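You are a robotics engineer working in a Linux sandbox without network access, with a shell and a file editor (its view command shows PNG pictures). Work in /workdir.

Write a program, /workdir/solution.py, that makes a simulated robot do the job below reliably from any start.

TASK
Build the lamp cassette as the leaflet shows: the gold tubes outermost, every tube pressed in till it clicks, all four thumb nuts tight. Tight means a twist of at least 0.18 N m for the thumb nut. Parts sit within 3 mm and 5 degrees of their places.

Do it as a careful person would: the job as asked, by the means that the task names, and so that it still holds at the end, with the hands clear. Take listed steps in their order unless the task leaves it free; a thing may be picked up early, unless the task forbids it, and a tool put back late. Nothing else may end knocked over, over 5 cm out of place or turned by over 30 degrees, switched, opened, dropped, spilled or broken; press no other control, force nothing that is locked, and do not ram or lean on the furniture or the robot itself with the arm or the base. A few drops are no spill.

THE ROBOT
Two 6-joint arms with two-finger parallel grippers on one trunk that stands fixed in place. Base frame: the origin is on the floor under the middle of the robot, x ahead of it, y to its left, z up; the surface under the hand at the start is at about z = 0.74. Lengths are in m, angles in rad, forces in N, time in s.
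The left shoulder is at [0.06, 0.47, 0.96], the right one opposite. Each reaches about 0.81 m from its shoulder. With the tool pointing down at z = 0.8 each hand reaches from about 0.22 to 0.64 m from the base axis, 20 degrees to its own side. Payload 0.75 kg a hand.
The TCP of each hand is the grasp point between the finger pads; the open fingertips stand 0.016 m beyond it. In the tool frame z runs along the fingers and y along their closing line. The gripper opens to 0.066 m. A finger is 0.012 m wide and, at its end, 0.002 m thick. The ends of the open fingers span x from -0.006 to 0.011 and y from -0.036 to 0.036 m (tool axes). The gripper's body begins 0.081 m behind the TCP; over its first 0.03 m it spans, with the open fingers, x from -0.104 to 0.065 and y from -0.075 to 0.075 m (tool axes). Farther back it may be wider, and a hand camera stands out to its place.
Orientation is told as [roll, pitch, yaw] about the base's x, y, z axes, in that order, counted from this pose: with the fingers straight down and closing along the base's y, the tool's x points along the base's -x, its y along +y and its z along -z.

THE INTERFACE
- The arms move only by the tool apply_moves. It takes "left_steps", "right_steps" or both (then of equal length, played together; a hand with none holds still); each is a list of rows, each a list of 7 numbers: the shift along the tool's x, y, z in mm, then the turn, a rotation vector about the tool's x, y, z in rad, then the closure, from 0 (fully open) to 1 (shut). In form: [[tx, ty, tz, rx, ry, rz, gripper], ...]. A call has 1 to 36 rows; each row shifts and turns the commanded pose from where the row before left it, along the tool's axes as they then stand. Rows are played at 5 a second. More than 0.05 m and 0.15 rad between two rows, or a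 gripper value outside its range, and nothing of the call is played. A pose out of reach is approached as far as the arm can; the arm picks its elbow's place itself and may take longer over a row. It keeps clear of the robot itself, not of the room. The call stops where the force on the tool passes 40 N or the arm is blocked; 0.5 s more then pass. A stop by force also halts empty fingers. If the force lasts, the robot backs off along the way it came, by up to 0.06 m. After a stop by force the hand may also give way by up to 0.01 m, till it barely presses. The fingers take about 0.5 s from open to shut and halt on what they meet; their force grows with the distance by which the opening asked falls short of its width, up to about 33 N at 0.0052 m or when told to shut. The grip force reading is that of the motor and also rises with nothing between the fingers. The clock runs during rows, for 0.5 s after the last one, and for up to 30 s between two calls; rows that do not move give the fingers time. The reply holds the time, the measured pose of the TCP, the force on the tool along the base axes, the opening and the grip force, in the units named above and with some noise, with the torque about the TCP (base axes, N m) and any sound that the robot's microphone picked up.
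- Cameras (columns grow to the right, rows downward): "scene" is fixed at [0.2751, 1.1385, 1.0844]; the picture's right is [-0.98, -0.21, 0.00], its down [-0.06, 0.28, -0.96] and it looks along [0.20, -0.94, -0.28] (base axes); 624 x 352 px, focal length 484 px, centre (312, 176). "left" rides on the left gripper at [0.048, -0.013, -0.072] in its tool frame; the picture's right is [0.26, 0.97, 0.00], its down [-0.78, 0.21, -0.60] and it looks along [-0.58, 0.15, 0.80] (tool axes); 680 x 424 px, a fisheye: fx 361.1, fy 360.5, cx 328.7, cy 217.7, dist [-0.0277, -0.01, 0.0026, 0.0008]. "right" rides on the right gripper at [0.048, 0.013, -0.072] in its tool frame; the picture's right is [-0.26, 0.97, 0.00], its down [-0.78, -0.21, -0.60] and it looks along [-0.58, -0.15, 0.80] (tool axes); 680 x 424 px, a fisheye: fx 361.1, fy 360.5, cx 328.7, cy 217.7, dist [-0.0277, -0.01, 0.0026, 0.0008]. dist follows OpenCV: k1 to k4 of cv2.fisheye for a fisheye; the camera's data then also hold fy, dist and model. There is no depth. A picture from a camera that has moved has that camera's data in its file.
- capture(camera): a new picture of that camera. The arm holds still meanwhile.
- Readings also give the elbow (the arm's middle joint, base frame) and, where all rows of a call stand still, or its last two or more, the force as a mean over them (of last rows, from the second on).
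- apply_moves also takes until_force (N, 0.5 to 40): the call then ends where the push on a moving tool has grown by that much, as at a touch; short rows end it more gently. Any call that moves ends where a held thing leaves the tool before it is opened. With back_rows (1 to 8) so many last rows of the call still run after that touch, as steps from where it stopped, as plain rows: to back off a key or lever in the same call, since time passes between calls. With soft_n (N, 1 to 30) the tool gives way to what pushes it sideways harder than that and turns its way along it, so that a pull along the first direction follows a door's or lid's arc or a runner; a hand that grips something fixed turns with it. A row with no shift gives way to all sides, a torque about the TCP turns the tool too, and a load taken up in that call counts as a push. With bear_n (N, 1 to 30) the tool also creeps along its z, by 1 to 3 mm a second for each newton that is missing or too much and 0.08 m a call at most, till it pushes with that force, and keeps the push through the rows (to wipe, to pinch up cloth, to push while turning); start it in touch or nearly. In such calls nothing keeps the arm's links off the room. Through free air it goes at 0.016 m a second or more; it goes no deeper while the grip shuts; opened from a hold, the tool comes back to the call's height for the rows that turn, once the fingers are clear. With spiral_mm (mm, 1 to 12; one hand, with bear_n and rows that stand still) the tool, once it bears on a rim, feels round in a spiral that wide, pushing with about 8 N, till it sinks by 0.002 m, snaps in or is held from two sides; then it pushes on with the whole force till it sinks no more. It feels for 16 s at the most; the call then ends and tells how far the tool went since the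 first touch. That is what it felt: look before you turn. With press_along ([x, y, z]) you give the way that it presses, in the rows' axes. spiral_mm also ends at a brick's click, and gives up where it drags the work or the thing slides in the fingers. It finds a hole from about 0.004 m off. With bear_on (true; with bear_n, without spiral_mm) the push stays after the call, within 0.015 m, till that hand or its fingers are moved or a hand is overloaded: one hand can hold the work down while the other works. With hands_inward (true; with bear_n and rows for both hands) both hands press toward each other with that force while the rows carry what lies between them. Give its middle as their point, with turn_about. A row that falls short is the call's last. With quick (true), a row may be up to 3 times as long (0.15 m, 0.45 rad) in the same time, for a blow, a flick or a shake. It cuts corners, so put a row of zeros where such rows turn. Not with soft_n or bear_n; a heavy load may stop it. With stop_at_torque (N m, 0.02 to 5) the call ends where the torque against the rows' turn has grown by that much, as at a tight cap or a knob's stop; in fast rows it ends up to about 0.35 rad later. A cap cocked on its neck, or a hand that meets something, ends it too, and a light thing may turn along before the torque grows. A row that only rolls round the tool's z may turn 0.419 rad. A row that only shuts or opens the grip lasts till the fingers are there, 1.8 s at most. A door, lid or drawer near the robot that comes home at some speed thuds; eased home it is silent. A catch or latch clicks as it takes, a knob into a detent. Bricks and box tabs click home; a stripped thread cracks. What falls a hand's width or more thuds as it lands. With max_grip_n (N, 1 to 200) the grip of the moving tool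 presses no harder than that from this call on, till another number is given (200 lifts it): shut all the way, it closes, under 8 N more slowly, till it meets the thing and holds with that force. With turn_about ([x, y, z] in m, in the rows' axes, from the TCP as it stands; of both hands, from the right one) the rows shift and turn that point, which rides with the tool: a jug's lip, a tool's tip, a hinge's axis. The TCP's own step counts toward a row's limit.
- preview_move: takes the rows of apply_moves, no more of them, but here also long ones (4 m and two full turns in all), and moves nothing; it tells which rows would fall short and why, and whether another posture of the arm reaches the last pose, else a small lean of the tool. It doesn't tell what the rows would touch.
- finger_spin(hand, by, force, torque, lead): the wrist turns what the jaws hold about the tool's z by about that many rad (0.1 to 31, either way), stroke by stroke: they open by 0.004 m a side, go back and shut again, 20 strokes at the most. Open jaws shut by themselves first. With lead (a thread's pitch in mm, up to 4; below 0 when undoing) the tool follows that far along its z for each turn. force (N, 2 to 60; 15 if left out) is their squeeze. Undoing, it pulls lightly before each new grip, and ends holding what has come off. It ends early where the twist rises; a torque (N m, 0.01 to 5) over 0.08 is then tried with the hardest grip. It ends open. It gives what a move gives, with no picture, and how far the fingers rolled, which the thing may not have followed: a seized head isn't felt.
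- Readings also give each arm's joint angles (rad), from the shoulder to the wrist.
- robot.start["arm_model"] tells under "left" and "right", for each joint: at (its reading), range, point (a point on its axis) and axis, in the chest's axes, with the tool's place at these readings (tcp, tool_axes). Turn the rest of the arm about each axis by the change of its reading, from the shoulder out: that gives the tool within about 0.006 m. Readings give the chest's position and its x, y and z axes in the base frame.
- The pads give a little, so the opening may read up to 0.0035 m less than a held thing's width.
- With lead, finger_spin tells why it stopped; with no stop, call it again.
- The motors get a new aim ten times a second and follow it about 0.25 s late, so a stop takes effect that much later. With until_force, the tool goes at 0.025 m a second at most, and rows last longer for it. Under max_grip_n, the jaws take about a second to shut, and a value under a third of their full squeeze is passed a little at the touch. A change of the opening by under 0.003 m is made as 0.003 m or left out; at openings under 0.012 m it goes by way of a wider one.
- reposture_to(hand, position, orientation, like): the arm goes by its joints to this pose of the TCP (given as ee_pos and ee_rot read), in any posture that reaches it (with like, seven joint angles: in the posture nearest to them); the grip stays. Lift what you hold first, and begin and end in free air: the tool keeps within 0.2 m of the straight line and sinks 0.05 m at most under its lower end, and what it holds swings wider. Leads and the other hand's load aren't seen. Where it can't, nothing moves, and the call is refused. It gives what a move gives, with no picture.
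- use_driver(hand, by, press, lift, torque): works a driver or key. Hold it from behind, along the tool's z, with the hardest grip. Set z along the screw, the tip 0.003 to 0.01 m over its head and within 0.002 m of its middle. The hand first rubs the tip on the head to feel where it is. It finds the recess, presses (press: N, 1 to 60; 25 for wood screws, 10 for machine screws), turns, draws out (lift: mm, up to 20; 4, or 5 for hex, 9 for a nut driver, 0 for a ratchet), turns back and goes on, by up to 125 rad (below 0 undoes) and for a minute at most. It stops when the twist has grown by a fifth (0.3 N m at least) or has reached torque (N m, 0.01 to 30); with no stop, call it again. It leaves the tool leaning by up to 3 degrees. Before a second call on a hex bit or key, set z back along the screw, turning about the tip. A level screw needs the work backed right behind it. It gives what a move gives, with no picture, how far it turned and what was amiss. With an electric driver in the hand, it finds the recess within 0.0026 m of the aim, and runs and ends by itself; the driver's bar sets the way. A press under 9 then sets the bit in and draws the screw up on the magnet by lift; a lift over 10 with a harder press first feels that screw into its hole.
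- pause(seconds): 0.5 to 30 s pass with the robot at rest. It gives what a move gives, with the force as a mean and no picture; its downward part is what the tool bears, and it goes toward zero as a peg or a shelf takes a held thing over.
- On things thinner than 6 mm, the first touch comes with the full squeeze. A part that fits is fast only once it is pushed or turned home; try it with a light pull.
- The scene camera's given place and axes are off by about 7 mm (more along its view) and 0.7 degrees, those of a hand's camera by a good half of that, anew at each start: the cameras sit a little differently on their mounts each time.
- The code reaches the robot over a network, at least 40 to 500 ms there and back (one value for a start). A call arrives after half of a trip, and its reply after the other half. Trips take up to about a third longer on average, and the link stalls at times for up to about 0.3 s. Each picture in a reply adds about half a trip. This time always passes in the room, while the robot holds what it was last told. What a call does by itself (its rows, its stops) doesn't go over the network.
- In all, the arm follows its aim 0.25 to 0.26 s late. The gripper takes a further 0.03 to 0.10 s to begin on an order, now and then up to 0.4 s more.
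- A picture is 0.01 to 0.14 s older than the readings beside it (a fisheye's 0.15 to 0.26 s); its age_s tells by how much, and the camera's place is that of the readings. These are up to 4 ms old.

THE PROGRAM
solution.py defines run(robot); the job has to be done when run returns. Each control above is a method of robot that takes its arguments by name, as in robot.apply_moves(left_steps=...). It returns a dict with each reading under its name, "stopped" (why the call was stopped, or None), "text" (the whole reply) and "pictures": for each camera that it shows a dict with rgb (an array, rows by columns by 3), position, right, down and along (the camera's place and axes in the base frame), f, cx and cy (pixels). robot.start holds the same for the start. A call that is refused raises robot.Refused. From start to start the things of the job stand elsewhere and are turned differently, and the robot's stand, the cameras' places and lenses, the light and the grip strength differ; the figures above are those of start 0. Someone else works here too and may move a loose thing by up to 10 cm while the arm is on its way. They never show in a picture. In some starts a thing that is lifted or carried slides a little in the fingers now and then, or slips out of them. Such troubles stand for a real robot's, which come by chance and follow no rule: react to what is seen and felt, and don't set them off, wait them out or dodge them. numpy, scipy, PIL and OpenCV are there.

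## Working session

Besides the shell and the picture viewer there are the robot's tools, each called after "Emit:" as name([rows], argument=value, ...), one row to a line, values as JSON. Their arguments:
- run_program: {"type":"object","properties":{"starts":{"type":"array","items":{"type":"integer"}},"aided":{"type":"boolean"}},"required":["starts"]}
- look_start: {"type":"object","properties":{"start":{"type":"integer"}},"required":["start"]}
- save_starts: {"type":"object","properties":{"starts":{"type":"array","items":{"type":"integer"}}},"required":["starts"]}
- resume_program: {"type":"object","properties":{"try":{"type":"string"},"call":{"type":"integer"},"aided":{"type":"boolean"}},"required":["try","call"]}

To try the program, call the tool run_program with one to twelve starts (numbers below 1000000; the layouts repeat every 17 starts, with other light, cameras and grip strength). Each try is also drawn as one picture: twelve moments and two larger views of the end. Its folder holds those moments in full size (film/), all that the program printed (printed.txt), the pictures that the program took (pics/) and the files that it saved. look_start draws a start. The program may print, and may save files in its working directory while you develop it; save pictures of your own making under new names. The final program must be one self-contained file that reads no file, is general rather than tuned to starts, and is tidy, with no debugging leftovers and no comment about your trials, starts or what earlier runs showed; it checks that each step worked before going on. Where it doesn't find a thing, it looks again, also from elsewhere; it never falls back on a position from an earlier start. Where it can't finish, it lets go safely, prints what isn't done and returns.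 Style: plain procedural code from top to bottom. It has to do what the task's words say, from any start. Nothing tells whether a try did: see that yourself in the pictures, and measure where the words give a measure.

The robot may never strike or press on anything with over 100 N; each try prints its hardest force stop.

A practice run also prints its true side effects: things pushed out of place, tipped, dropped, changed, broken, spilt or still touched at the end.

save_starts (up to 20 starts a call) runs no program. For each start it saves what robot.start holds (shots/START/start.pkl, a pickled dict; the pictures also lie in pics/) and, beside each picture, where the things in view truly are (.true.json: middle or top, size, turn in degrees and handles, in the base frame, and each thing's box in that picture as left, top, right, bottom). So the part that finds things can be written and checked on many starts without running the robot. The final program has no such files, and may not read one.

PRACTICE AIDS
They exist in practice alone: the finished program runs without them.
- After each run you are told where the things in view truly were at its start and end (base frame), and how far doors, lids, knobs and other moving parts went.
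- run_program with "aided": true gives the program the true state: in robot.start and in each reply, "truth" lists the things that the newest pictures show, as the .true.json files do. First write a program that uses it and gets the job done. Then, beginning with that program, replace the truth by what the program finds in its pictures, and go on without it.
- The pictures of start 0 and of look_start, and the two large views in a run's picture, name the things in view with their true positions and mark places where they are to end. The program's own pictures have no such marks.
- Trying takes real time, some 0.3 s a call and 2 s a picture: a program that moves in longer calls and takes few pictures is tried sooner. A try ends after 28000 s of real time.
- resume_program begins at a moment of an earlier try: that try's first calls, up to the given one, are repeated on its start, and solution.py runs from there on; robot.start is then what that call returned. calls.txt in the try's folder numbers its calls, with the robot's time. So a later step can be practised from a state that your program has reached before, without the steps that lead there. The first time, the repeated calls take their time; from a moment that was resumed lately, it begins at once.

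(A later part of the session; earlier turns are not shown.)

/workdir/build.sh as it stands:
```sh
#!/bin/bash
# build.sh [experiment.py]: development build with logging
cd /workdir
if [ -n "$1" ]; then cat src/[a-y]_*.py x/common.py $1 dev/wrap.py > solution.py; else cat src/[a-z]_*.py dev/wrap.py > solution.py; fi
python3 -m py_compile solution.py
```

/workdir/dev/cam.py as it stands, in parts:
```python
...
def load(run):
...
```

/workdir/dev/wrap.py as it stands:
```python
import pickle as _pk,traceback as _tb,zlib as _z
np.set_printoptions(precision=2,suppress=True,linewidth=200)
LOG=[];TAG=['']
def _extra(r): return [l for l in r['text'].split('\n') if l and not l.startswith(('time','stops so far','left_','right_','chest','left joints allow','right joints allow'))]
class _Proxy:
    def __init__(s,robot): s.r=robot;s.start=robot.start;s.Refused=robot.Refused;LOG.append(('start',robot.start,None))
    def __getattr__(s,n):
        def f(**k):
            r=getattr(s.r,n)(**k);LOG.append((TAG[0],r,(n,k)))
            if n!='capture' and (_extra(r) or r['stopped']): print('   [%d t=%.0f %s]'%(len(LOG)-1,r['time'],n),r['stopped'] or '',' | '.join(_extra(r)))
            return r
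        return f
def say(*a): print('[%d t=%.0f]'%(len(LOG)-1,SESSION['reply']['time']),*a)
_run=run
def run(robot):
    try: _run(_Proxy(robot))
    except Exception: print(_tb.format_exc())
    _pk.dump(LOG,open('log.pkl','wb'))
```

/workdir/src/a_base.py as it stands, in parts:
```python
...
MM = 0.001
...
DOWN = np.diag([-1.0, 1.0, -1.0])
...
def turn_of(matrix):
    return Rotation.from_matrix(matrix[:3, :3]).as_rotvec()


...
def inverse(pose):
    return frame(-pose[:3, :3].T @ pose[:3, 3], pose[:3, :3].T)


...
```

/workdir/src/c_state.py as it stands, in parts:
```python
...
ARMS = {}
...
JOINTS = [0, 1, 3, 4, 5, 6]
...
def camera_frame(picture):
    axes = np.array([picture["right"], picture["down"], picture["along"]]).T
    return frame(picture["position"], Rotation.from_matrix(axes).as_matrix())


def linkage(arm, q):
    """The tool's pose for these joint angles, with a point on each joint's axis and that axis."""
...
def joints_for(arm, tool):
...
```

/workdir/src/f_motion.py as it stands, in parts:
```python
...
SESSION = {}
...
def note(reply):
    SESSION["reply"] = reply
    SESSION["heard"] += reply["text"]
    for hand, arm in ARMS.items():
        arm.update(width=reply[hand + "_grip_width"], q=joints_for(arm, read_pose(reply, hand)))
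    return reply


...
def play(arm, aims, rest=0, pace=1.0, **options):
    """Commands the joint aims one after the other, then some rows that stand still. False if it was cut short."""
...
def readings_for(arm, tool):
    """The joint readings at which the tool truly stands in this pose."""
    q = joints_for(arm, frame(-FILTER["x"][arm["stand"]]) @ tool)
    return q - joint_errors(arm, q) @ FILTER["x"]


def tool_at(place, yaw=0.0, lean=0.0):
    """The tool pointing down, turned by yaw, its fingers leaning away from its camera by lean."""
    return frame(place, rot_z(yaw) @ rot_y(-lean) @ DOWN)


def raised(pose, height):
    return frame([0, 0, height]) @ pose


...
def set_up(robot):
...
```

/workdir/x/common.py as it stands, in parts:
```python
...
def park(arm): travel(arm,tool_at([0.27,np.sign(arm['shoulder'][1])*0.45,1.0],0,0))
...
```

```bash
cd /workdir && cat x/noise.py x/servo.py dev/n1.py dev/n2.py; ls runs; python3 - <<'E'
import pickle
L=pickle.load(open('runs/018_start16/log.pkl','rb'))
print(L[22][1]['text']); print(L[22][2]); print(L[70][1]['text']);print(L[0][1]['arm_model']['left'])
E
```

```text
def run(robot):
    set_up(robot);L=ARMS['left'];park(ARMS['right']);rec=[]
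    T=tool_at([0.42,0.1,0.93]);q0=readings_for(L,T);play(L,[q0],1);T=linkage(L,q0)[0]
    def go(name,dy,drz,rest=0):
        nonlocal T
        N=frame([0,dy*MM,0])@T@frame([0,0,0],rot_z(drz*1e-3));s=inverse(T)@N;T=N
        r=robot.apply_moves(left_steps=[list(s[:3,3]/MM)+list(turn_of(s))+[0]]+[[0]*7]*rest);rec.append((name,drz,r['left_ee_pos'],r['left_ee_rot'],r['left_joint angles']))
    for s in (1,-1,1):
        for i in range(24): go('ramp',2.5,s)
    for a in (3,6,9):
        for i in range(10): go('alt%d'%a,5,a*(-1)**i)
    for i in range(3): go('back',-10,0)
    for i in range(30): go('ramp-',-5,2)
    for i in range(30): go('ramp-rest',-5,2,2)
    pickle.dump(rec,open('rec.pkl','wb'))
def run(robot):
    start_up(robot);L=ARMS['left'];H=W['housing'];rng=np.random.default_rng(1);h=pose_of(H)[:3,3];E=[]
    for trial in range(14):
        T=tool_at(h+[0,0.03,0.085]+rng.uniform(-1,1,3)*[0.07,0.05,0.005],rng.uniform(-1.5,0.5),rng.uniform(0,0.15));T=inverse(pose_of(H))@T
        travel(L,raised(pose_of(H)@T,0.02));fit(look(L),[H]);e=[]
        for k in range(3):
            arrive(L,pose_of(H)@T);fit(look(L),[H]);d=rel(H,L);e.append(np.r_[(d-T)[:3,3]/MM,turn_of(d@inverse(T))*1e3])
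        lower(L,0.006);fit(look(L),[H]);d=rel(H,L);e.append(np.r_[(d-raised(T,-0.006))[:3,3]/MM,turn_of(d@inverse(T))*1e3])
        E.append(e);print('span %.3f'%np.linalg.norm(wrist_of(L,pose_of(L))),*[np.round(x[:3],1) for x in e],np.round(e[2][3:]))
    print(np.sqrt((np.array(E)**2).mean(0)));print(L['lags']*1e3)
exec(open('/workdir/dev/core.py').read());from plot import *
R=pickle.load(open('runs/013_start16/rec.pkl','rb'));st,_=pics('013_start16');reset(st);L=ARMS['left'];ims=[]
for n in 'abcde':
    r=[x for x in R if x[0]==n];t=np.array([x[3] for x in r]);lag=np.array([x[2]-x[1] for x in r])*1e3
    m=lag.mean(0);c=[]
    for x in r:
        a=linkage(L,x[1]+m*1e-3)[0];b=linkage(L,x[2])[0];c.append(np.r_[(b-a)[:3,3]*1e3,turn_of(b@inverse(a))*1e3])
    c=np.array(c);print(n,'mean',m,'sd',lag.std(0),'cart sd',c.std(0),'diff sd',np.diff(c,axis=0).std(0))
    ims+=[panel([(t,lag[:,j]) for j in range(3)],400,190,n+' big'),panel([(t,lag[:,j]) for j in range(3,6)],400,190,n+' wrist'),panel([(t,c[:,j]) for j in range(3)],400,190,'pos'),panel([(t,c[:,j]) for j in range(3,6)],400,190,'rot')]
grid(ims,4,'v/s.png')
exec(open('/workdir/dev/core.py').read());from plot import *
G=pickle.load(open('runs/013_start16/log.pkl','rb'));st=G[0][1];reset(st);L=ARMS['left']
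print(st['left_ee_pos'],st['left_ee_rot'])
eul=lambda T:Rotation.from_matrix(T[:3,:3]@DOWN.T).as_euler('xyz')
ims=[]
for nm,T in (('meas',read_pose(st,'left')),('down',frame(read_pose(st,'left')[:3,3],DOWN))):
    D=[]
    for e in G[1:]:
        rows=e[2][1].get('left_steps')
        if not rows: continue
        for r in rows: T=T@frame(np.array(r[:3])*MM,turn(r[3:6]))
        M=read_pose(e[1],'left');D.append(np.r_[T[:3,3],eul(T),M[:3,3],eul(M),len(rows)])
    D=np.array(D);D=D[np.r_[1:41,42:72,73:103,104:164]]
    for j in (3,4,5): 
        y=(D[:,6+j]-D[:,j])*1e3
        ims.append(panel([((D[:,j]*1e3)%10,y)],500,220,nm+' rot %d'%j,False))
    for j in (0,1,2):
        y=(D[:,6+j]-D[:,j])*1e3;from scipy.ndimage import uniform_filter1d as u
        ims.append(panel([((D[:,j]*1e3)%1,y-u(y,9))],500,220,nm+' pos %d'%j,False))
grid(ims,3,'v/s.png')
np.set_printoptions(precision=1)
for d in D[100:145]: print(d[:6]*1e3,d[6:12]*1e3)
for j in (3,4,5):
    y=(D[:,6+j]-D[:,j]);y-=y.mean();P=np.arange(3,20,0.01)*1e-3
    a=np.abs(np.exp(2j*np.pi*D[:,j][None]/P[:,None])@y)/len(y)*2e3;k=np.argsort(-a)[:4];print(j,P[k]*1e3,a[k],y.std()*1e3)
002_start1
003_start0
004_start15
005_start3
006_start4
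007_start15
007_start3
008_start15
009_start0
009_start1
009_start10
009_start11
009_start12
009_start13
009_start14
009_start3
009_start4
009_start5
009_start7
009_start9
010_start16
011_start16
012_start16
013_start16
014_start16
015_start16
016_start16
017_start16
018_start16
time: 42.4
left_ee_pos: [0.5083, 0.0686, 0.8307]
left_ee_rot: [0.007, -0.21, -1.592]
left_ft_force: [4.6, -3.8, 3.5]
left_torque: [0.31, 0.24, -0.05]
left_grip_width: 0.0173
left_finger_force: 32.6
left_joint angles: [0.677, 0.962, 0.0, 0.801, 0.169, 1.25, -0.958]
left_elbow: [0.2779, 0.2949, 1.083]
right_ee_pos: [0.2671, -0.4505, 0.9985]
right_ee_rot: [0.019, 0.0, 0.005]
right_ft_force: [-2.0, 0.4, -0.2]
right_torque: [0.01, 0.04, 0.02]
right_grip_width: 0.0659
right_finger_force: 0.1
right_joint angles: [0.075, -0.485, 0.0, 2.239, 0.019, 1.386, 0.066]
right_elbow: [-0.0271, -0.4771, 1.253]
left joints allow a turn about the tool's z of: [2.094, -4.014]
chest position: [0.0001, -0.0002, 0.96]
chest axes: [[1.0, 0.0, 0.0], [0.0, 1.0, 0.0], [0.0, 0.0, 1.0]]
('apply_moves', {'left_steps': [[-1.6703335851285528, -5.081157592644492, 19.271233735371208, -0.0005971565395888993, -0.004681981055531846, 0.00980913127153494, 1.0], [-1.0431670339141053, 1.3925798340705953, -1.886587670554607, -0.0024364566035542106, -0.010234634245571335, 0.001303149850953539, 1.0], [1.9623473822046045, 0.7533265587003068, 6.107425290570845, 0.002470035123335455, -0.005006702915267393, -0.0023993511345423994, 1.0], [1.0191672711334088, 0.36938678485443077, 3.0380143185547714, 0.0011867759734473012, -0.0024840657784388153, -0.0012720803558409323, 1.0], [0.3455776288438378, 0.12222584093324329, 1.0101984444509382, 0.00038837844436197965, -0.0008250158985640431, -0.00043467560482363175, 1.0], [0.0, 0.0, 0.0, 0.0, 0.0, 0.0, 1.0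]]})
time: 136.9
left_ee_pos: [0.5089, 0.1517, 0.8151]
left_ee_rot: [0.031, 0.049, 2.628]
left_ft_force: [-5.6, 4.4, -0.5]
left_torque: [-0.43, -0.21, 0.06]
left_grip_width: 0.0251
left_finger_force: 13.3
left_joint angles: [0.607, 0.819, 0.0, 1.119, 0.03, 1.152, -3.061]
left_elbow: [0.2731, 0.3218, 1.1222]
right_ee_pos: [0.2675, -0.4507, 0.9979]
right_ee_rot: [0.017, 0.003, 0.004]
right_ft_force: [-0.2, 0.4, 0.3]
right_torque: [0.01, -0.03, -0.01]
right_grip_width: 0.0659
right_finger_force: 0.0
right_joint angles: [0.075, -0.482, 0.0, 2.239, 0.019, 1.386, 0.066]
right_elbow: [-0.0259, -0.4759, 1.2529]
chest position: [0.0001, -0.0002, 0.96]
chest axes: [[1.0, 0.0, 0.0], [0.0, 1.0, 0.0], [0.0, 0.0, 1.0]]
fingers rolled: 2.705
strokes: 5
stopped: the arm has no room for the strokes
{'at': [0.40422, -0.06929, 0.0, 1.65527, -0.00122, 1.56643, 0.40177], 'range': [[-3.05433, 3.05433], [-1.81514, 1.22173], [0.0, 0.0], [0.03491, 3.10669], [-3.05433, 3.05433], [-1.8326, 2.19911], [-3.05433, 3.05433]], 'point': [[0.06, 0.47, -0.048], [0.06, 0.47, 0.0], [0.06, 0.47, 0.0], [0.0955, 0.4548, 0.3034], [0.2794, 0.3761, 0.3004], [0.3713, 0.3368, 0.2989], [0.3703, 0.3374, 0.1941]], 'axis': [[0.0, 0.0, -1.0], [0.3934, 0.9194, 0.0], [0.0, 0.0, 0.0], [0.3934, 0.9194, 0.0], [-0.9193, 0.3933, 0.0151], [0.3934, 0.9194, 0.0012], [0.0095, -0.0053, 0.9999]], 'slides': [False, False, False, False, False, False, False], 'tcp': [0.3695, 0.3379, 0.0991], 'tool_axes': [[-1.0, 0.0017, 0.0087], [0.0018, 1.0, 0.0053], [-0.0087, 0.0053, -0.9999]]}
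```

```bash
cd /workdir && ls runs/01[3-7]_start16/*.pkl; python3 - <<'E'
import pickle,numpy as np,glob
np.set_printoptions(precision=1,suppress=True,linewidth=200)
for f in sorted(glob.glob('runs/01[3-7]_start16/rec.pkl')):
    R=pickle.load(open(f,'rb'))
    if R[0][0]!='ramp': continue
    print(f)
    for i,r in enumerate(R):
        if i<40 or 72<=i<135: print(r[0],r[1],np.array(r[2])*1e3,np.array(r[3])*1e3,np.array(r[4])[[0,1,3,4,5,6]]*1e3)
E
```

```text
runs/013_start16/log.pkl
runs/013_start16/rec.pkl
runs/014_start16/log.pkl
runs/014_start16/rec.pkl
runs/015_start16/log.pkl
runs/015_start16/rec.pkl
runs/016_start16/log.pkl
runs/017_start16/log.pkl
runs/015_start16/rec.pkl
ramp 1 [419.8 103.3 923.9] [12.  7. -2.] [ 796.  609. 1126.   -3. 1422.  794.]
ramp 1 [419.5 105.1 921.4] [16. 11. -2.] [ 794.  609. 1133.   -3. 1419.  791.]
ramp 1 [419.3 107.8 917.7] [21. 16. -2.] [ 791.  609. 1145.   -3. 1414.  789.]
ramp 1 [418.9 110.7 914.1] [26. 21. -3.] [ 787.  609. 1159.   -3. 1408.  784.]
ramp 1 [418.4 112.7 911.6] [30. 24. -3.] [ 785.  607. 1168.   -3. 1405.  782.]
ramp 1 [418.  116.1 907.5] [35. 32. -4.] [ 780.  607. 1183.   -3. 1398.  777.]
ramp 1 [418.6 118.3 908.1] [35. 32. -2.] [ 777.  602. 1192.   -3. 1395.  773.]
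ramp 1 [418.9 120.6 908.6] [ 35.  31. -11.] [ 773.  597. 1199.   -3. 1395.  763.]
ramp 1 [418.8 123.  908.1] [ 37.  33. -10.] [ 770.  592. 1210.   -3. 1391.  759.]
ramp 1 [418.8 124.9 908.6] [ 37.  33. -10.] [ 766.  586. 1215.   -3. 1389.  756.]
ramp 1 [418.6 127.6 909.1] [ 35.  33. -10.] [ 763.  579. 1227.   -3. 1384.  752.]
ramp 1 [418.5 129.8 909.1] [ 35.  33. -10.] [ 761.  572. 1239.   -3. 1379.  749.]
ramp 1 [418.2 132.1 909.2] [ 35.  33. -10.] [ 757.  565. 1250.   -3. 1375.  745.]
ramp 1 [419.  134.9 909.8] [ 35.  33. -10.] [ 752.  560. 1257.   -2. 1374.  740.]
ramp 1 [418.2 137.7 909.8] [ 30.  28. -18.] [ 749.  546. 1281.   -3. 1354.  731.]
ramp 1 [419.1 140.5 909.7] [ 30.  28. -18.] [ 744.  541. 1288.   -3. 1353.  724.]
ramp 1 [419.3 143.2 909.7] [ 30.  29. -18.] [ 738.  536. 1299.   -3. 1349.  721.]
ramp 1 [418.8 145.4 909.8] [ 30.  29. -18.] [ 737.  529. 1309.   -2. 1344.  717.]
ramp 1 [419.  148.1 909.8] [ 30.  29. -18.] [ 733.  524. 1319.   -2. 1340.  714.]
ramp 1 [419.1 150.6 910. ] [ 30.  29. -18.] [ 728.  518. 1328.   -2. 1339.  710.]
ramp 1 [418.7 152.8 910.5] [ 30.  29. -18.] [ 724.  511. 1337.   -2. 1335.  707.]
ramp 1 [419.  155.2 911.3] [ 30.  31. -28.] [ 721.  506. 1344.   -2. 1335.  693.]
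ramp 1 [419.1 157.7 911. ] [ 30.  31. -28.] [ 716.  503. 1353.   -2. 1332.  688.]
ramp 1 [419.3 160.6 910.6] [ 30.  31. -28.] [ 712.  496. 1361.   -2. 1326.  684.]
ramp -1 [419.5 162.9 910.3] [ 28.  32. -26.] [ 707.  492. 1372.   -2. 1323.  679.]
ramp -1 [419.6 165.8 911. ] [ 28.  32. -26.] [ 703.  485. 1381.   -2. 1318.  675.]
ramp -1 [419.3 167.6 911.6] [ 28.  32. -26.] [ 700.  478. 1389.   -2. 1316.  674.]
ramp -1 [418.8 171.1 912.1] [ 28.  32. -26.] [ 695.  471. 1400.   -2. 1312.  668.]
ramp -1 [419.  172.9 911.7] [ 26.  30. -23.] [ 693.  464. 1412.   -2. 1306.  668.]
ramp -1 [418.4 174.6 912. ] [ 26.  28. -19.] [ 691.  459. 1419.   -2. 1302.  670.]
ramp -1 [418.9 177.2 911.6] [ 24.  28. -17.] [ 686.  454. 1428.   -2. 1297.  667.]
ramp -1 [418.3 179.8 912.3] [ 24.  28. -17.] [ 682.  447. 1440.   -2. 1293.  663.]
ramp -1 [419.3 182.  912.6] [ 24.  28. -17.] [ 677.  445. 1442.   -2. 1292.  660.]
ramp -1 [418.7 184.6 912.3] [ 24.  28. -17.] [ 672.  438. 1454.   -2. 1288.  654.]
ramp -1 [419.1 187.9 912.5] [ 24.  28. -17.] [ 667.  433. 1461.   -2. 1285.  649.]
ramp -1 [418.6 189.6 912.7] [ 24.  28. -17.] [ 665.  428. 1470.   -2. 1283.  646.]
ramp -1 [419.  191.9 912.5] [ 24.  28. -17.] [ 660.  424. 1475.   -2. 1279.  642.]
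ramp -1 [419.1 195.2 913.2] [ 24.  28. -17.] [ 654.  417. 1485.   -2. 1278.  637.]
ramp -1 [418.3 197.8 913.3] [ 28.  28. -12.] [ 653.  412. 1492.   -5. 1278.  641.]
ramp -1 [419.  199.8 913. ] [28. 28. -7.] [ 648.  410. 1497.   -5. 1276.  641.]
alt3 3 [420.2 284.3 916. ] [ 16.  31. -24.] [ 476.  267. 1709.   -2. 1203.  450.]
alt3 -3 [420.5 288.9 916.8] [ 15.  30. -26.] [ 466.  258. 1717.   -2. 1199.  440.]
alt3 3 [420.9 294.4 916.6] [ 15.  30. -26.] [ 454.  253. 1726.   -2. 1196.  428.]
alt3 -3 [421.  299.2 916.4] [ 14.  30. -25.] [ 443.  248. 1737.   -2. 1194.  417.]
alt3 3 [420.5 304.  916.4] [ 14.  31. -26.] [ 431.  241. 1745.    0. 1190.  405.]
alt3 -3 [420.7 309.5 917.9] [ 14.  30. -26.] [ 419.  232. 1754.    0. 1190.  393.]
alt3 3 [420.9 314.6 917.8] [ 12.  30. -26.] [ 407.  225. 1763.    0. 1187.  380.]
alt3 -3 [421.1 319.1 918.6] [ 12.  30. -26.] [ 396.  220. 1768.    0. 1187.  370.]
alt3 3 [420.9 324.  917.3] [ 12.  31. -24.] [ 384.  216. 1778.    0. 1182.  358.]
alt3 -3 [420.6 329.6 917.3] [ 12.  31. -26.] [ 372.  209. 1787.    0. 1178.  346.]
alt6 6 [421.5 334.7 918. ] [ 10.  29. -35.] [ 358.  204. 1792.    0. 1178.  323.]
alt6 -6 [420.9 340.  918.1] [ 10.  31. -26.] [ 346.  199. 1799.    0. 1178.  319.]
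alt6 6 [421.  343.6 918.5] [ 10.  28. -33.] [ 337.  192. 1808.   -2. 1171.  304.]
alt6 -6 [421.4 350.1 917.7] [ 10.  32. -28.] [ 321.  190. 1815.   -2. 1171.  293.]
alt6 6 [421.2 354.2 918.4] [ 10.  30. -28.] [ 311.  185. 1819.   -2. 1171.  283.]
alt6 -6 [420.6 359.5 917.9] [ 10.  33. -28.] [ 298.  180. 1827.   -2. 1169.  269.]
alt6 6 [421.4 364.3 918.2] [  8.  33. -28.] [ 284.  178. 1829.    0. 1169.  257.]
alt6 -6 [421.4 369.4 917.8] [  8.  33. -28.] [ 272.  175. 1836.    0. 1166.  243.]
alt6 6 [421.8 374.3 918.4] [  8.  33. -28.] [ 258.  171. 1840.    0. 1166.  230.]
alt6 -6 [422.4 379.1 918.7] [  7.  31. -28.] [ 246.  166. 1843.    0. 1166.  216.]
alt9 9 [421.3 384.1 919.1] [  5.  28. -37.] [ 234.  157. 1855.    0. 1157.  195.]
alt9 -9 [422.  389.2 918.7] [  5.  28. -26.] [ 220.  157. 1857.    0. 1157.  192.]
alt9 9 [422.6 394.  919. ] [  5.  28. -35.] [ 206.  155. 1859.    0. 1157.  171.]
alt9 -9 [423.  398.7 919. ] [  5.  30. -26.] [ 194.  155. 1859.    0. 1157.  168.]
alt9 9 [422.8 403.3 918.9] [  5.  29. -35.] [ 182.  152. 1862.    0. 1157.  147.]
alt9 -9 [421.3 408.3 919.1] [  7.  32. -28.] [ 171.  145. 1873.   -2. 1157.  141.]
alt9 9 [421.3 414.4 919.6] [  4.  26. -38.] [ 154.  140. 1878.   -2. 1150.  115.]
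alt9 -9 [422.3 419.  919.7] [  3.  26. -30.] [ 140.  138. 1878.    0. 1152.  110.]
alt9 9 [422.6 424.2 919.7] [  4.  26. -38.] [ 126.  138. 1880.    0. 1152.   86.]
alt9 -9 [422.  428.7 919.1] [  3.  28. -32.] [ 113.  136. 1883.    0. 1152.   80.]
back 0 [420.7 421.8 919.3] [  3.  28. -32.] [ 133.  136. 1883.    0. 1152.  101.]
back 0 [419.5 412.  919.3] [  5.  28. -32.] [ 161.  136. 1883.    0. 1152.  129.]
back 0 [418.2 402.  919.9] [  6.  27. -31.] [ 188.  136. 1881.    0. 1152.  155.]
ramp- 2 [418.7 397.5 921.4] [  5.  23. -31.] [ 199.  136. 1876.    0. 1154.  168.]
ramp- 2 [418.6 392.4 922.3] [  5.  21. -32.] [ 213.  134. 1873.    0. 1155.  182.]
ramp- 2 [418.6 387.7 923.3] [  5.  17. -31.] [ 227.  134. 1869.    0. 1155.  195.]
ramp- 2 [418.6 381.9 925. ] [  3.  14. -31.] [ 241.  134. 1864.    0. 1157.  208.]
ramp- 2 [419.2 377.1 926.7] [  4.   9. -32.] [ 253.  136. 1857.   -2. 1159.  222.]
ramp- 2 [419.8 372.3 927.1] [  4.   9. -40.] [ 265.  140. 1850.   -2. 1162.  225.]
ramp- 2 [419.4 367.9 927.7] [  4.   9. -42.] [ 278.  140. 1847.   -2. 1164.  236.]
ramp- 2 [419.6 362.6 927. ] [  4.   9. -40.] [ 291.  147. 1840.   -2. 1166.  250.]
ramp- 2 [419.1 357.3 927.3] [  3.   9. -42.] [ 304.  150. 1834.   -2. 1168.  264.]
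ramp- 2 [419.5 352.4 926.9] [  3.   9. -42.] [ 316.  155. 1827.   -2. 1168.  274.]
ramp- 2 [419.3 347.  927.7] [  3.   7. -51.] [ 330.  159. 1822.   -2. 1169.  279.]
ramp- 2 [420.1 342.1 927.2] [  3.   7. -51.] [ 342.  166. 1813.   -2. 1171.  290.]
ramp- 2 [419.3 338.3 927.4] [  3.   9. -51.] [ 353.  169. 1808.   -2. 1175.  300.]
ramp- 2 [419.2 333.1 927.1] [  3.   9. -51.] [ 365.  175. 1801.   -2. 1176.  314.]
ramp- 2 [419.  327.9 927.5] [  5.   9. -51.] [ 377.  180. 1794.   -2. 1180.  326.]
ramp- 2 [419.9 323.1 926.9] [  5.   9. -60.] [ 387.  187. 1784.   -2. 1180.  328.]
ramp- 2 [419.1 317.7 927.3] [  6.   9. -61.] [ 401.  192. 1777.   -2. 1183.  340.]
ramp- 2 [419.1 312.7 926.5] [  5.   9. -59.] [ 414.  199. 1770.   -2. 1183.  353.]
ramp- 2 [419.5 307.7 926.7] [  5.   9. -61.] [ 424.  204. 1759.   -2. 1187.  365.]
ramp- 2 [419.7 302.5 926.9] [  5.   9. -61.] [ 436.  211. 1751.   -2. 1190.  375.]
ramp- 2 [419.6 297.8 927.1] [  5.   9. -68.] [ 447.  218. 1740.   -2. 1194.  379.]
ramp- 2 [419.5 292.8 927.2] [  5.   7. -70.] [ 459.  223. 1731.   -2. 1197.  389.]
ramp- 2 [419.8 287.9 927.4] [  5.   7. -70.] [ 469.  230. 1721.   -2. 1201.  400.]
ramp- 2 [419.3 283.3 927.1] [  5.   8. -70.] [ 480.  236. 1712.   -2. 1204.  410.]
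ramp- 2 [419.2 278.3 927.3] [  6.   9. -70.] [ 490.  244. 1702.   -2. 1206.  422.]
ramp- 2 [418.8 273.8 927.3] [  3.   9. -77.] [ 501.  248. 1696.    0. 1208.  422.]
ramp- 2 [419.3 267.8 927.1] [  4.   5. -78.] [ 513.  257. 1682.    0. 1210.  433.]
ramp- 2 [419.5 262.7 926.6] [  3.   7. -79.] [ 524.  267. 1670.    0. 1215.  445.]
ramp- 2 [419.6 258.  926.4] [  3.   7. -79.] [ 532.  276. 1658.    0. 1216.  454.]
ramp- 2 [420.2 252.7 926.6] [  5.   7. -82.] [ 543.  284. 1642.    0. 1223.  461.]
```

```bash
cd /workdir && cat > x/repost.py <<'E'
def rep(arm,q,like=True):
    T=linkage(arm,q)[0];e=Rotation.from_matrix(T[:3,:3]@DOWN.T).as_euler('xyz');j=np.zeros(7);j[JOINTS]=q*arm['signs']
    t=SESSION['reply']['time']
    r=note(SESSION['robot'].reposture_to(hand=arm['name'],position=T[:3,3].tolist(),orientation=e.tolist(),**(dict(like=j.tolist()) if like else {})));arm['aim']=q
    return r['time']-t
def run(robot):
    set_up(robot);L=ARMS['left'];park(ARMS['right']);rng=np.random.default_rng(0)
    np.set_printoptions(precision=1)
    U=np.array([15,60,25,-15,-25,15])*1e-3
    q0=readings_for(L,tool_at([0.48,0.1,0.87]))
    for k in range(12):
        q=q0+rng.normal(size=6)*0.01
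        t1=rep(L,q-U);a=(L['q']-(q-U))*1e3
        t2=rep(L,q);print('%.1f %.1f'%(t1,t2),a,(L['q']-q)*1e3,(linkage(L,L['q'])[0]-linkage(L,q)[0])[:3,3]*1e3)
    for k in range(8):
        q=q+np.sign(U)*0.003
        t2=rep(L,q);print('%.1f'%(t2),(L['q']-q)*1e3,(linkage(L,L['q'])[0]-linkage(L,q)[0])[:3,3]*1e3)
    play(L,[],2);print((L['q']-q)*1e3)
    print(SESSION['reply']['text'])
E
./build.sh x/repost.py
```

```text
(no output)
```

Emit:
run_program(starts=[16], aided=true)

```text
start 16: the program ran to its end; ended at 37 s after 34 calls; force stops 0; side effects: none; picture: runs/019_start16/film.png
truly, at the start (base frame, m): cassette housing middle [0.399, 0.074, 0.771], turned -1.0 degrees; wire guard middle [0.446, -0.159, 0.753], turned -83.0 degrees; end cover middle [0.454, 0.577, 0.75], turned 7.0 degrees; end cover middle [0.43, -0.389, 0.75], turned -128.0 degrees; gold quartz tube middle [0.379, 0.324, 0.761], turned -96.0 degrees; ruby quartz tube middle [0.345, 0.327, 0.761], turned -96.0 degrees; ruby quartz tube middle [0.413, 0.321, 0.761], turned -96.0 degrees; ruby quartz tube middle [0.514, 0.311, 0.761], turned -96.0 degrees; ruby quartz tube middle [0.447, 0.318, 0.761], turned -96.0 degrees; gold quartz tube middle [0.481, 0.314, 0.761], turned -96.0 degrees; thumb nut middle [0.266, 0.442, 0.749], turned -104.0 degrees; thumb nut middle [0.376, 0.578, 0.749], turned -103.0 degrees; thumb nut middle [0.267, 0.494, 0.749], turned 154.0 degrees; thumb nut middle [0.247, 0.254, 0.749], turned 47.0 degrees; lamp cradle middle [0.431, 0.319, 0.749], turned -96.0 degrees; cassette leaflet middle [0.697, 0.222, 0.873], turned -87.0 degrees
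truly, at the end (base frame, m): cassette housing middle [0.399, 0.074, 0.771], turned -1.0 degrees; wire guard middle [0.446, -0.159, 0.753], turned -83.0 degrees; end cover middle [0.454, 0.577, 0.75], turned 7.0 degrees; end cover middle [0.43, -0.389, 0.75], turned -128.0 degrees; gold quartz tube middle [0.379, 0.324, 0.761], turned -96.0 degrees; ruby quartz tube middle [0.345, 0.327, 0.761], turned -96.0 degrees; ruby quartz tube middle [0.413, 0.321, 0.761], turned -96.0 degrees; ruby quartz tube middle [0.514, 0.311, 0.761], turned -96.0 degrees; ruby quartz tube middle [0.447, 0.318, 0.761], turned -96.0 degrees; gold quartz tube middle [0.481, 0.314, 0.761], turned -96.0 degrees; thumb nut middle [0.266, 0.442, 0.749], turned -104.0 degrees; thumb nut middle [0.376, 0.578, 0.749], turned -103.0 degrees; thumb nut middle [0.267, 0.494, 0.749], turned 154.0 degrees; thumb nut middle [0.247, 0.254, 0.749], turned 47.0 degrees; lamp cradle middle [0.431, 0.319, 0.749], turned -96.0 degrees; cassette leaflet middle [0.697, 0.222, 0.873], turned -87.0 degrees
1.9 1.0 [ 2.6  6.  13.9 -3.5  8.6 -0.9] [-3.   7.8 -6.8  2.4  9.  -5.9] [-1.4 -0.3 -2.3]
0.9 0.9 [ 1.2 51.5 14.  -1.  -3.2  4.7] [-4.5  3.5  1.5  6.4  2.7 -6.9] [-1.8 -0.1 -2.4]
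1.0 1.0 [ 2.7 54.8 11.5 -4.1 -1.9  1.2] [-2.5  2.2  2.8  1.5  0.6 -2.6] [-1.5 -0.1 -2.1]
0.9 1.0 [ -2.1  50.2  15.6  -3.7 -10.3   1.8] [-3.7  3.9 -1.1  3.5  4.2 -3.9] [-1.6 -0.4 -1.9]
0.9 1.0 [ 2.4 54.4 12.6  1.8 -1.3  1.2] [-3.3  2.4  1.6  3.9  2.5 -2.7] [-1.5 -0.1 -1.8]
1.0 0.9 [ 0.7 54.2 15.  -0.2 -4.5 -1.7] [-3.5  4.  -0.7  5.   4.6 -4.7] [-1.5  0.  -2. ]
1.0 1.0 [ 3.2 55.1 11.9 -4.2 -1.2  0.7] [-2.2  2.7  1.5  2.2  0.6 -3.7] [-1.1 -0.1 -1.9]
0.9 1.0 [-1.7 53.8 10.4 -1.3 -1.7  1. ] [-3.1  2.6  1.9  4.1  1.5 -7.1] [-1.4 -0.  -2. ]
0.9 1.0 [ 3.2 54.7 15.2 -3.2 -5.3  0.8] [-2.5  3.1  0.4  3.6  3.1 -3.6] [-1.2  0.1 -1.8]
1.0 0.9 [ 3.  51.6 18.3 -4.8 -7.2  3.1] [-2.5  0.2  6.4  3.1 -3.6 -3.5] [-1.2 -0.  -2. ]
1.0 0.9 [ 3.7 60.3  2.5 -1.2  5.4  7.9] [-3.6  6.9 -4.9  4.4  4.6 -8.2] [-1.  -0.6 -2.4]
1.0 0.9 [-2.1 42.8  3.   2.7  6.4  0.5] [-3.   0.9  4.5  3.4 -1.6 -6.9] [-1.4 -0.2 -1.8]
0.9 [-3.5 -0.  10.8  4.5 -7.7 -4.8] [-1.6  0.  -3.2]
0.9 [-0.4  4.5  7.  -1.2 -4.2 -0.1] [-1.4  0.6 -4.5]
0.9 [-1.6  1.8 11.3  1.2 -8.  -1.1] [-1.6  0.5 -4.3]
0.9 [-2.5  3.   9.3  2.5 -5.  -1.5] [-1.9  0.4 -4.4]
0.9 [-4.2  4.4  7.8  4.4 -3.6 -2.7] [-2.3  0.1 -4.8]
0.9 [-2.5  4.7  2.1  5.   2.  -0.7] [-1.4  0.7 -3.2]
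0.9 [-3.3  5.2  1.5  3.9 -0.3  1.5] [-1.4 -0.2 -3.3]
0.8 [-2.7  7.8 -0.7  1.9  3.9  1.3] [-1.9  0.1 -4.1]
[-3.1  9.2 -2.   3.4  5.   0.6]
time: 37.4
left_ee_pos: [0.4814, 0.1146, 0.8361]
left_ee_rot: [0.004, 0.07, 0.014]
left_ft_force: [-3.6, 1.5, 3.0]
left_mean force: [-2.95, 1.99, 3.58]
left_torque: [0.21, 0.09, -0.01]
left_grip_width: 0.0659
left_finger_force: 0.0
left_joint angles: [0.684, 0.887, 0.0, 0.913, 0.044, 1.398, 0.689]
left_elbow: [0.2689, 0.2989, 1.1032]
right_ee_pos: [0.2669, -0.4506, 0.9985]
right_ee_rot: [0.019, -0.007, -0.002]
right_ft_force: [-0.5, 0.3, 0.9]
right_mean force: [-1.47, 0.4, 0.42]
right_torque: [0.02, 0.05, -0.01]
right_grip_width: 0.0659
right_finger_force: 0.0
right_joint angles: [0.075, -0.49, 0.0, 2.243, 0.019, 1.381, 0.072]
right_elbow: [-0.0279, -0.4771, 1.253]
left joints allow a turn about the tool's z of: [3.665, -2.269]
chest position: [0.0001, -0.0002, 0.96]
chest axes: [[1.0, 0.0, 0.0], [0.0, 1.0, 0.0], [0.0, 0.0, 1.0]]
```

```bash
cd /workdir && python3 - <<'E'
import pickle,numpy as np
np.set_printoptions(precision=1,suppress=True,linewidth=200)
L=pickle.load(open('runs/019_start16/log.pkl','rb'))
R=[e for e in L[1:] if e[2][0]=='reposture_to']
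D=[]
for e in R[1:24:2]:
    k=e[2][1];r=e[1];o=np.array(k['orientation'])*1e3;p=np.array(k['position'])*1e3
    print(o,np.array(r['left_ee_rot'])*1e3-o,np.array(r['left_ee_rot'])*1e3-np.round(o,-1),p,np.array(r['left_ee_pos'])*1e3-p,np.array(r['left_ee_pos'])*1e3-np.round(p))
    D.append(np.r_[np.array(r['left_ee_rot'])*1e3-o,np.array(r['left_ee_rot'])*1e3-np.round(o,-1),np.array(r['left_ee_pos'])*1e3-p,np.array(r['left_ee_pos'])*1e3-np.round(p)])
print(np.round(np.std(D,0),2).tolist())
print(R[3][1]['text'])
E
```

```text
[ 0.6 -0.9 -2.5] [8.4 5.9 2.5] [9. 5. 0.] [480.3 100.9 868.8] [-1.4 -0.3 -2.3] [-1.1 -0.4 -2.5]
[-11.9   5.4  14.6] [9.9 1.6 1.4] [ 8. -3.  6.] [484.8 102.2 866.8] [-1.8 -0.1 -2.4] [-2.   0.1 -2.6]
[-18.8 -10.2 -18.9] [ 4.8  3.2 -0.1] [6. 3. 1.] [473.5  86.3 875. ] [-1.5 -0.1 -2.1] [-1.   0.2 -2.1]
[11.8 -7.  -1.6] [ 7.2  3.  -0.4] [ 9.  6. -2.] [483.8 103.3 864.6] [-1.6 -0.4 -1.9] [-1.8 -0.1 -2.3]
[-14.2  -2.3   8.3] [ 7.2  2.3 -1.3] [ 3.  0. -3.] [484.1 100.7 871.7] [-1.5 -0.1 -1.8] [-1.4 -0.4 -2.1]
[  3.   -4.7 -14.5] [9.  2.7 0.5] [12. -2. -4.] [477.1  96.5 871.6] [-1.5  0.  -2. ] [-1.4  0.5 -2.4]
[  7.3 -14.2 -24.2] [4.7 2.2 1.2] [ 2. -2. -3.] [480.1  99.  868.4] [-1.1 -0.1 -1.9] [-1.  -0.1 -1.5]
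[13.8 21.1 -5.5] [7.2 1.9 3.5] [11.  3.  8.] [481.3 108.  864.9] [-1.4 -0.  -2. ] [-1.1  0.  -2.1]
[ 2.  20.4 13.4] [7.  2.6 0.6] [9. 3. 4.] [483.4 107.2 861.6] [-1.2  0.1 -1.8] [-0.8  0.3 -2.2]
[ 2.7 -7.2 -7.4] [4.3 0.2 0.4] [7. 3. 3.] [476.8  95.  866.5] [-1.2 -0.  -2. ] [-1.4  0.  -2.5]
[ 2.3 10.  -1. ] [7.7 2.  4. ] [10.  2.  3.] [474.8 100.  871.4] [-1.  -0.6 -2.4] [-1.2 -0.6 -2. ]
[-3.2 29.4 12.5] [5.2 0.6 3.5] [2. 0. 6.] [480.8 105.3 860.8] [-1.4 -0.2 -1.8] [-1.6  0.1 -2. ]
[1.72, 1.36, 1.62, 3.27, 2.75, 3.86, 0.21, 0.2, 0.21, 0.34, 0.3, 0.29]
time: 9.9
left_ee_pos: [0.483, 0.1021, 0.8644]
left_ee_rot: [-0.002, 0.007, 0.016]
left_ft_force: [2.2, -1.1, 4.1]
left_torque: [0.22, 0.15, -0.01]
left_grip_width: 0.0659
left_finger_force: 0.0
left_joint angles: [0.714, 0.855, 0.0, 0.874, 0.007, 1.417, 0.728]
left_elbow: [0.2609, 0.296, 1.112]
right_ee_pos: [0.2675, -0.4503, 1.0002]
right_ee_rot: [0.021, -0.012, 0.0]
right_ft_force: [0.0, 0.6, 3.2]
right_torque: [0.04, -0.02, 0.0]
right_grip_width: 0.0659
right_finger_force: 0.0
right_joint angles: [0.077, -0.494, 0.0, 2.239, 0.019, 1.382, 0.072]
right_elbow: [-0.0291, -0.4768, 1.252]
chest position: [0.0001, -0.0002, 0.96]
chest axes: [[1.0, 0.0, 0.0], [0.0, 1.0, 0.0], [0.0, 0.0, 1.0]]
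```

```bash
cd /workdir && cat > x/repost.py <<'E'
def rep(arm,q,like=True):
    T=linkage(arm,q)[0];e=Rotation.from_matrix(T[:3,:3]@DOWN.T).as_euler('xyz');j=np.zeros(7);j[JOINTS]=q*arm['signs']
    t=SESSION['reply']['time']
    r=note(SESSION['robot'].reposture_to(hand=arm['name'],position=T[:3,3].tolist(),orientation=e.tolist(),**(dict(like=j.tolist()) if like else {})));arm['aim']=q
    return r['time']-t
def run(robot):
    set_up(robot);L=ARMS['left'];park(ARMS['right']);rng=np.random.default_rng(0)
    np.set_printoptions(precision=1)
    U=np.array([15,75,35,-15,-25,15])*1e-3
    def show(n):
        d=linkage(L,L['q'])[0];a=linkage(L,L['aim'])[0];j=np.array(SESSION['reply']['left_joint angles'])[JOINTS]*L['signs']
        print('%-8s'%n,(j-L['aim'])*1e3,(d-a)[:3,3]*1e3,turn_of(d@inverse(a))*1e3)
    for p in ([0.48,0.1,0.87],[0.33,0.2,0.85]):
      for mode in ('same','rep3','rep8','rows3','rows8','slow'):
        T=tool_at(p+rng.normal(size=3)*0.003,rng.normal()*0.1,rng.normal()*0.03);q=readings_for(L,T)
        rep(L,q-U);rep(L,q);show('arrive')
        for k in range(1,3):
            if mode=='same': rep(L,q)
            elif mode=='slow': note(robot.pause(seconds=2))
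            elif mode[:3]=='rep': rep(L,readings_for(L,raised(T,-k*int(mode[3:])*MM)))
            else: play(L,[readings_for(L,raised(T,-k*int(mode[4:])*MM))],1)
            show(mode)
E
./build.sh x/repost.py
```

```text
(no output)
```

Emit:
run_program(starts=[16], aided=true)

```text
start 16: the program ran to its end; ended at 61 s after 49 calls; force stops 0; side effects: none; picture: runs/020_start16/film.png
truly, at the start (base frame, m): cassette housing middle [0.399, 0.074, 0.771], turned -1.0 degrees; wire guard middle [0.446, -0.159, 0.753], turned -83.0 degrees; end cover middle [0.454, 0.577, 0.75], turned 7.0 degrees; end cover middle [0.43, -0.389, 0.75], turned -128.0 degrees; gold quartz tube middle [0.379, 0.324, 0.761], turned -96.0 degrees; ruby quartz tube middle [0.345, 0.327, 0.761], turned -96.0 degrees; ruby quartz tube middle [0.413, 0.321, 0.761], turned -96.0 degrees; ruby quartz tube middle [0.514, 0.311, 0.761], turned -96.0 degrees; ruby quartz tube middle [0.447, 0.318, 0.761], turned -96.0 degrees; gold quartz tube middle [0.481, 0.314, 0.761], turned -96.0 degrees; thumb nut middle [0.266, 0.442, 0.749], turned -104.0 degrees; thumb nut middle [0.376, 0.578, 0.749], turned -103.0 degrees; thumb nut middle [0.267, 0.494, 0.749], turned 154.0 degrees; thumb nut middle [0.247, 0.254, 0.749], turned 47.0 degrees; lamp cradle middle [0.431, 0.319, 0.749], turned -96.0 degrees; cassette leaflet middle [0.697, 0.222, 0.873], turned -87.0 degrees
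truly, at the end (base frame, m): cassette housing middle [0.399, 0.074, 0.771], turned -1.0 degrees; wire guard middle [0.446, -0.159, 0.753], turned -83.0 degrees; end cover middle [0.454, 0.577, 0.75], turned 7.0 degrees; end cover middle [0.43, -0.389, 0.75], turned -128.0 degrees; gold quartz tube middle [0.379, 0.324, 0.761], turned -96.0 degrees; ruby quartz tube middle [0.345, 0.327, 0.761], turned -96.0 degrees; ruby quartz tube middle [0.413, 0.321, 0.761], turned -96.0 degrees; ruby quartz tube middle [0.514, 0.311, 0.761], turned -96.0 degrees; ruby quartz tube middle [0.447, 0.318, 0.761], turned -96.0 degrees; gold quartz tube middle [0.481, 0.314, 0.761], turned -96.0 degrees; thumb nut middle [0.266, 0.442, 0.749], turned -104.0 degrees; thumb nut middle [0.376, 0.578, 0.749], turned -103.0 degrees; thumb nut middle [0.267, 0.494, 0.749], turned 154.0 degrees; thumb nut middle [0.247, 0.254, 0.749], turned 47.0 degrees; lamp cradle middle [0.431, 0.319, 0.749], turned -96.0 degrees; cassette leaflet middle [0.697, 0.222, 0.873], turned -87.0 degrees
2.7  8.5  1.9  1.8  2.1  1.4] [-1.8  0.5 -5. ] [ 8.9  7.  -3.7]
arrive   [-2.6  3.6 -1.5  5.7  2.7 -4.5] [-1.1 -0.1 -1.9] [ 7.  -0.4  1.1]
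rep3     [-2.6  4.5  2.5 -0.3 -0.1 -0.7] [-1.7  0.1 -3.8] [5.3 3.7 0.2]
rep3     [-1.6  4.3  2.6 -0.3  0.9 -0.9] [-1.1  0.3 -2.6] [5.3 3.7 0.2]
arrive   [-3.5  1.7  4.7  3.1 -2.8  1.3] [-1.4 -0.2 -2.2] [ 5.   0.5 -2.3]
rep8     [-1.5  8.8 -9.2  0.2  8.   3.8] [-0.7 -0.5 -2.3] [ 3.1  5.5 -4.2]
rep8     [-0.5  6.2 -0.7 -1.8  5.2  5.3] [-1.5  0.6 -2.7] [ 5.1  5.5 -4.3]
arrive   [-2.3  3.2  0.8  1.6  0.7  0.1] [-1.2  0.  -2.2] [ 4.9  2.5 -1. ]
rows3    [-2.3  8.6 -4.4  0.6  8.5  0.2] [-1.7  0.8 -4. ] [9.6 9.7 1.1]
rows3    [-0.3  9.8 -5.4  0.6  7.3  0.4] [-1.4  0.6 -3.7] [7.6 9.6 1.1]
arrive   [-2.3  7.3 -8.8 -0.1  8.6 -3.4] [-1.  -0.5 -2. ] [4.8 4.3 2. ]
rows8    [-2.3  6.8 -3.9 -2.2  6.1 -1. ] [-1.1 -0.1 -2.6] [4.8 6.3 2. ]
rows8    [-0.3  7.6 -1.8 -2.2  5.2 -0.6] [-1.7  0.1 -3. ] [4.7 8.3 2. ]
arrive   [-4.8  6.7 -6.4  5.8  7.2 -2.9] [-1.4 -0.3 -1.8] [10.1  1.1 -1.2]
slow     [-3.8  7.7  0.6  4.8  3.2 -0.9] [-2.   0.5 -5.2] [11.3  6.1 -1.2]
slow     [-3.8  9.7  0.6  2.8  3.2 -0.9] [-2.   0.7 -5.7] [13.4  8.  -1.2]
arrive   [-1.4  0.7 -5.2 -1.1  8.2  2.4] [-0.1 -0.8  1.3] [ 1.9  1.5 -1.1]
same     [-1.4  1.7 -4.2 -1.1  6.2  2.4] [-0.2 -0.5  0.7] [ 1.9  1.5 -1.1]
same     [-1.4  1.7 -4.2 -1.1  6.2  2.4] [-0.3 -0.3  0.4] [ 1.9  2.5 -1.1]
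arrive   [-1.1  3.3 -8.8 -0.6 10.8  7. ] [ 0.3 -0.8  1. ] [ 3.8  3.1 -5.2]
rep3     [-1.1  2.2 -4.7 -1.   5.9 -1.5] [-0.2 -0.4  0.1] [1.8 3.  1.7]
rep3     [-1.1  3.  -5.5 -1.3  5.8 -3. ] [-0.2 -0.4 -0.1] [0.8 2.9 3.6]
arrive   [-2.   2.4 -6.9  1.4 10.1 -1.3] [-0.1 -0.7  1.3] [ 2.9  1.2 -1.1]
rep8     [-2.   3.1 -7.9  1.3 10.3 -1.1] [ 0.1 -0.6  0.6] [4.8 3.3 0.9]
rep8     [-2.   2.2 -5.2  1.1  8.5  1.2] [-0.2 -0.2  0.3] [3.8 3.2 0.9]
arrive   [-6.9  0.2 -3.6  9.5  4.4 -9.5] [-0.1 -1.   1.1] [ 5.1 -5.7  0. ]
rows3    [-1.9  3.2 -4.7  0.2  8.6  2. ] [-0.5  0.  -0.1] [ 4.5  3.3 -2. ]
rows3    [-1.9  4.1 -4.7 -0.1  6.7  2.4] [-0.3  0.  -0.4] [ 4.5  3.3 -2. ]
arrive   [-3.   1.3 -6.4  4.1  6.4 -3.8] [-0.1 -0.6  1.1] [ 4.1 -1.4 -1.8]
rows8    [-3.  -0.6 -0.9  4.7  2.8 -2.8] [-0.6  0.1  0.1] [ 4.1 -1.4 -1.8]
rows8    [-2.   3.  -0.8  3.3  4.  -3.9] [-0.5  0.2 -0.3] [ 5.  -0.3 -1.8]
arrive   [-3.7 -1.1 -4.   4.9  4.8 -5.9] [ 0.  -0.8  1.1] [ 3.7 -2.3 -2.7]
slow     [-2.7  2.9 -2.   2.9  4.8 -3.9] [-0.8 -0.1 -0.7] [5.1 0.6 1.3]
slow     [-2.7  4.9 -0.   2.9  4.8 -3.9] [-1.1  0.6 -1.1] [5.3 2.5 1.3]
```

```bash
cd /workdir && head -8 runs/020_start16/printed.txt; python3 - <<'E'
s=open('/workdir/x/repost.py').read()
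s=s[:s.index("    for p in (")]+'''    for p in ([0.48,0.1,0.87],):
      for mode in ('rep','rows','rep','rows','repcap'):
        T=tool_at(p+rng.normal(size=3)*0.003,rng.normal()*0.1,rng.normal()*0.03);q=readings_for(L,T)
        rep(L,q-U)
        if mode[:3]=='rep': rep(L,q)
        else: play(L,[q],0)
        show(mode)
        for s in (0.5,0.5,1,2,6):
            if mode=='repcap':
                pic=robot.capture(camera='left')['pictures']['left'];L['q']=joints_for(L,camera_frame(pic)@inverse(L['mount']))
            else: note(robot.pause(seconds=s))
            show(' %.1f'%s)
'''
open('/workdir/x/repost.py','w').write(s)
E
./build.sh x/repost.py
```

```text
arrive   [-2.7  6.5 -5.1  3.8  5.1  1.4] [-1.2 -0.4 -2.1] [ 7.   3.  -3.6]
same     [-2.7  8.5 -0.1  1.8  2.1  1.4] [-1.8  0.3 -4.7] [ 8.9  7.  -3.7]
same     [-2.7  8.5  1.9  1.8  2.1  1.4] [-1.8  0.5 -5. ] [ 8.9  7.  -3.7]
arrive   [-2.6  3.6 -1.5  5.7  2.7 -4.5] [-1.1 -0.1 -1.9] [ 7.  -0.4  1.1]
rep3     [-2.6  4.5  2.5 -0.3 -0.1 -0.7] [-1.7  0.1 -3.8] [5.3 3.7 0.2]
rep3     [-1.6  4.3  2.6 -0.3  0.9 -0.9] [-1.1  0.3 -2.6] [5.3 3.7 0.2]
arrive   [-3.5  1.7  4.7  3.1 -2.8  1.3] [-1.4 -0.2 -2.2] [ 5.   0.5 -2.3]
rep8     [-1.5  8.8 -9.2  0.2  8.   3.8] [-0.7 -0.5 -2.3] [ 3.1  5.5 -4.2]
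```

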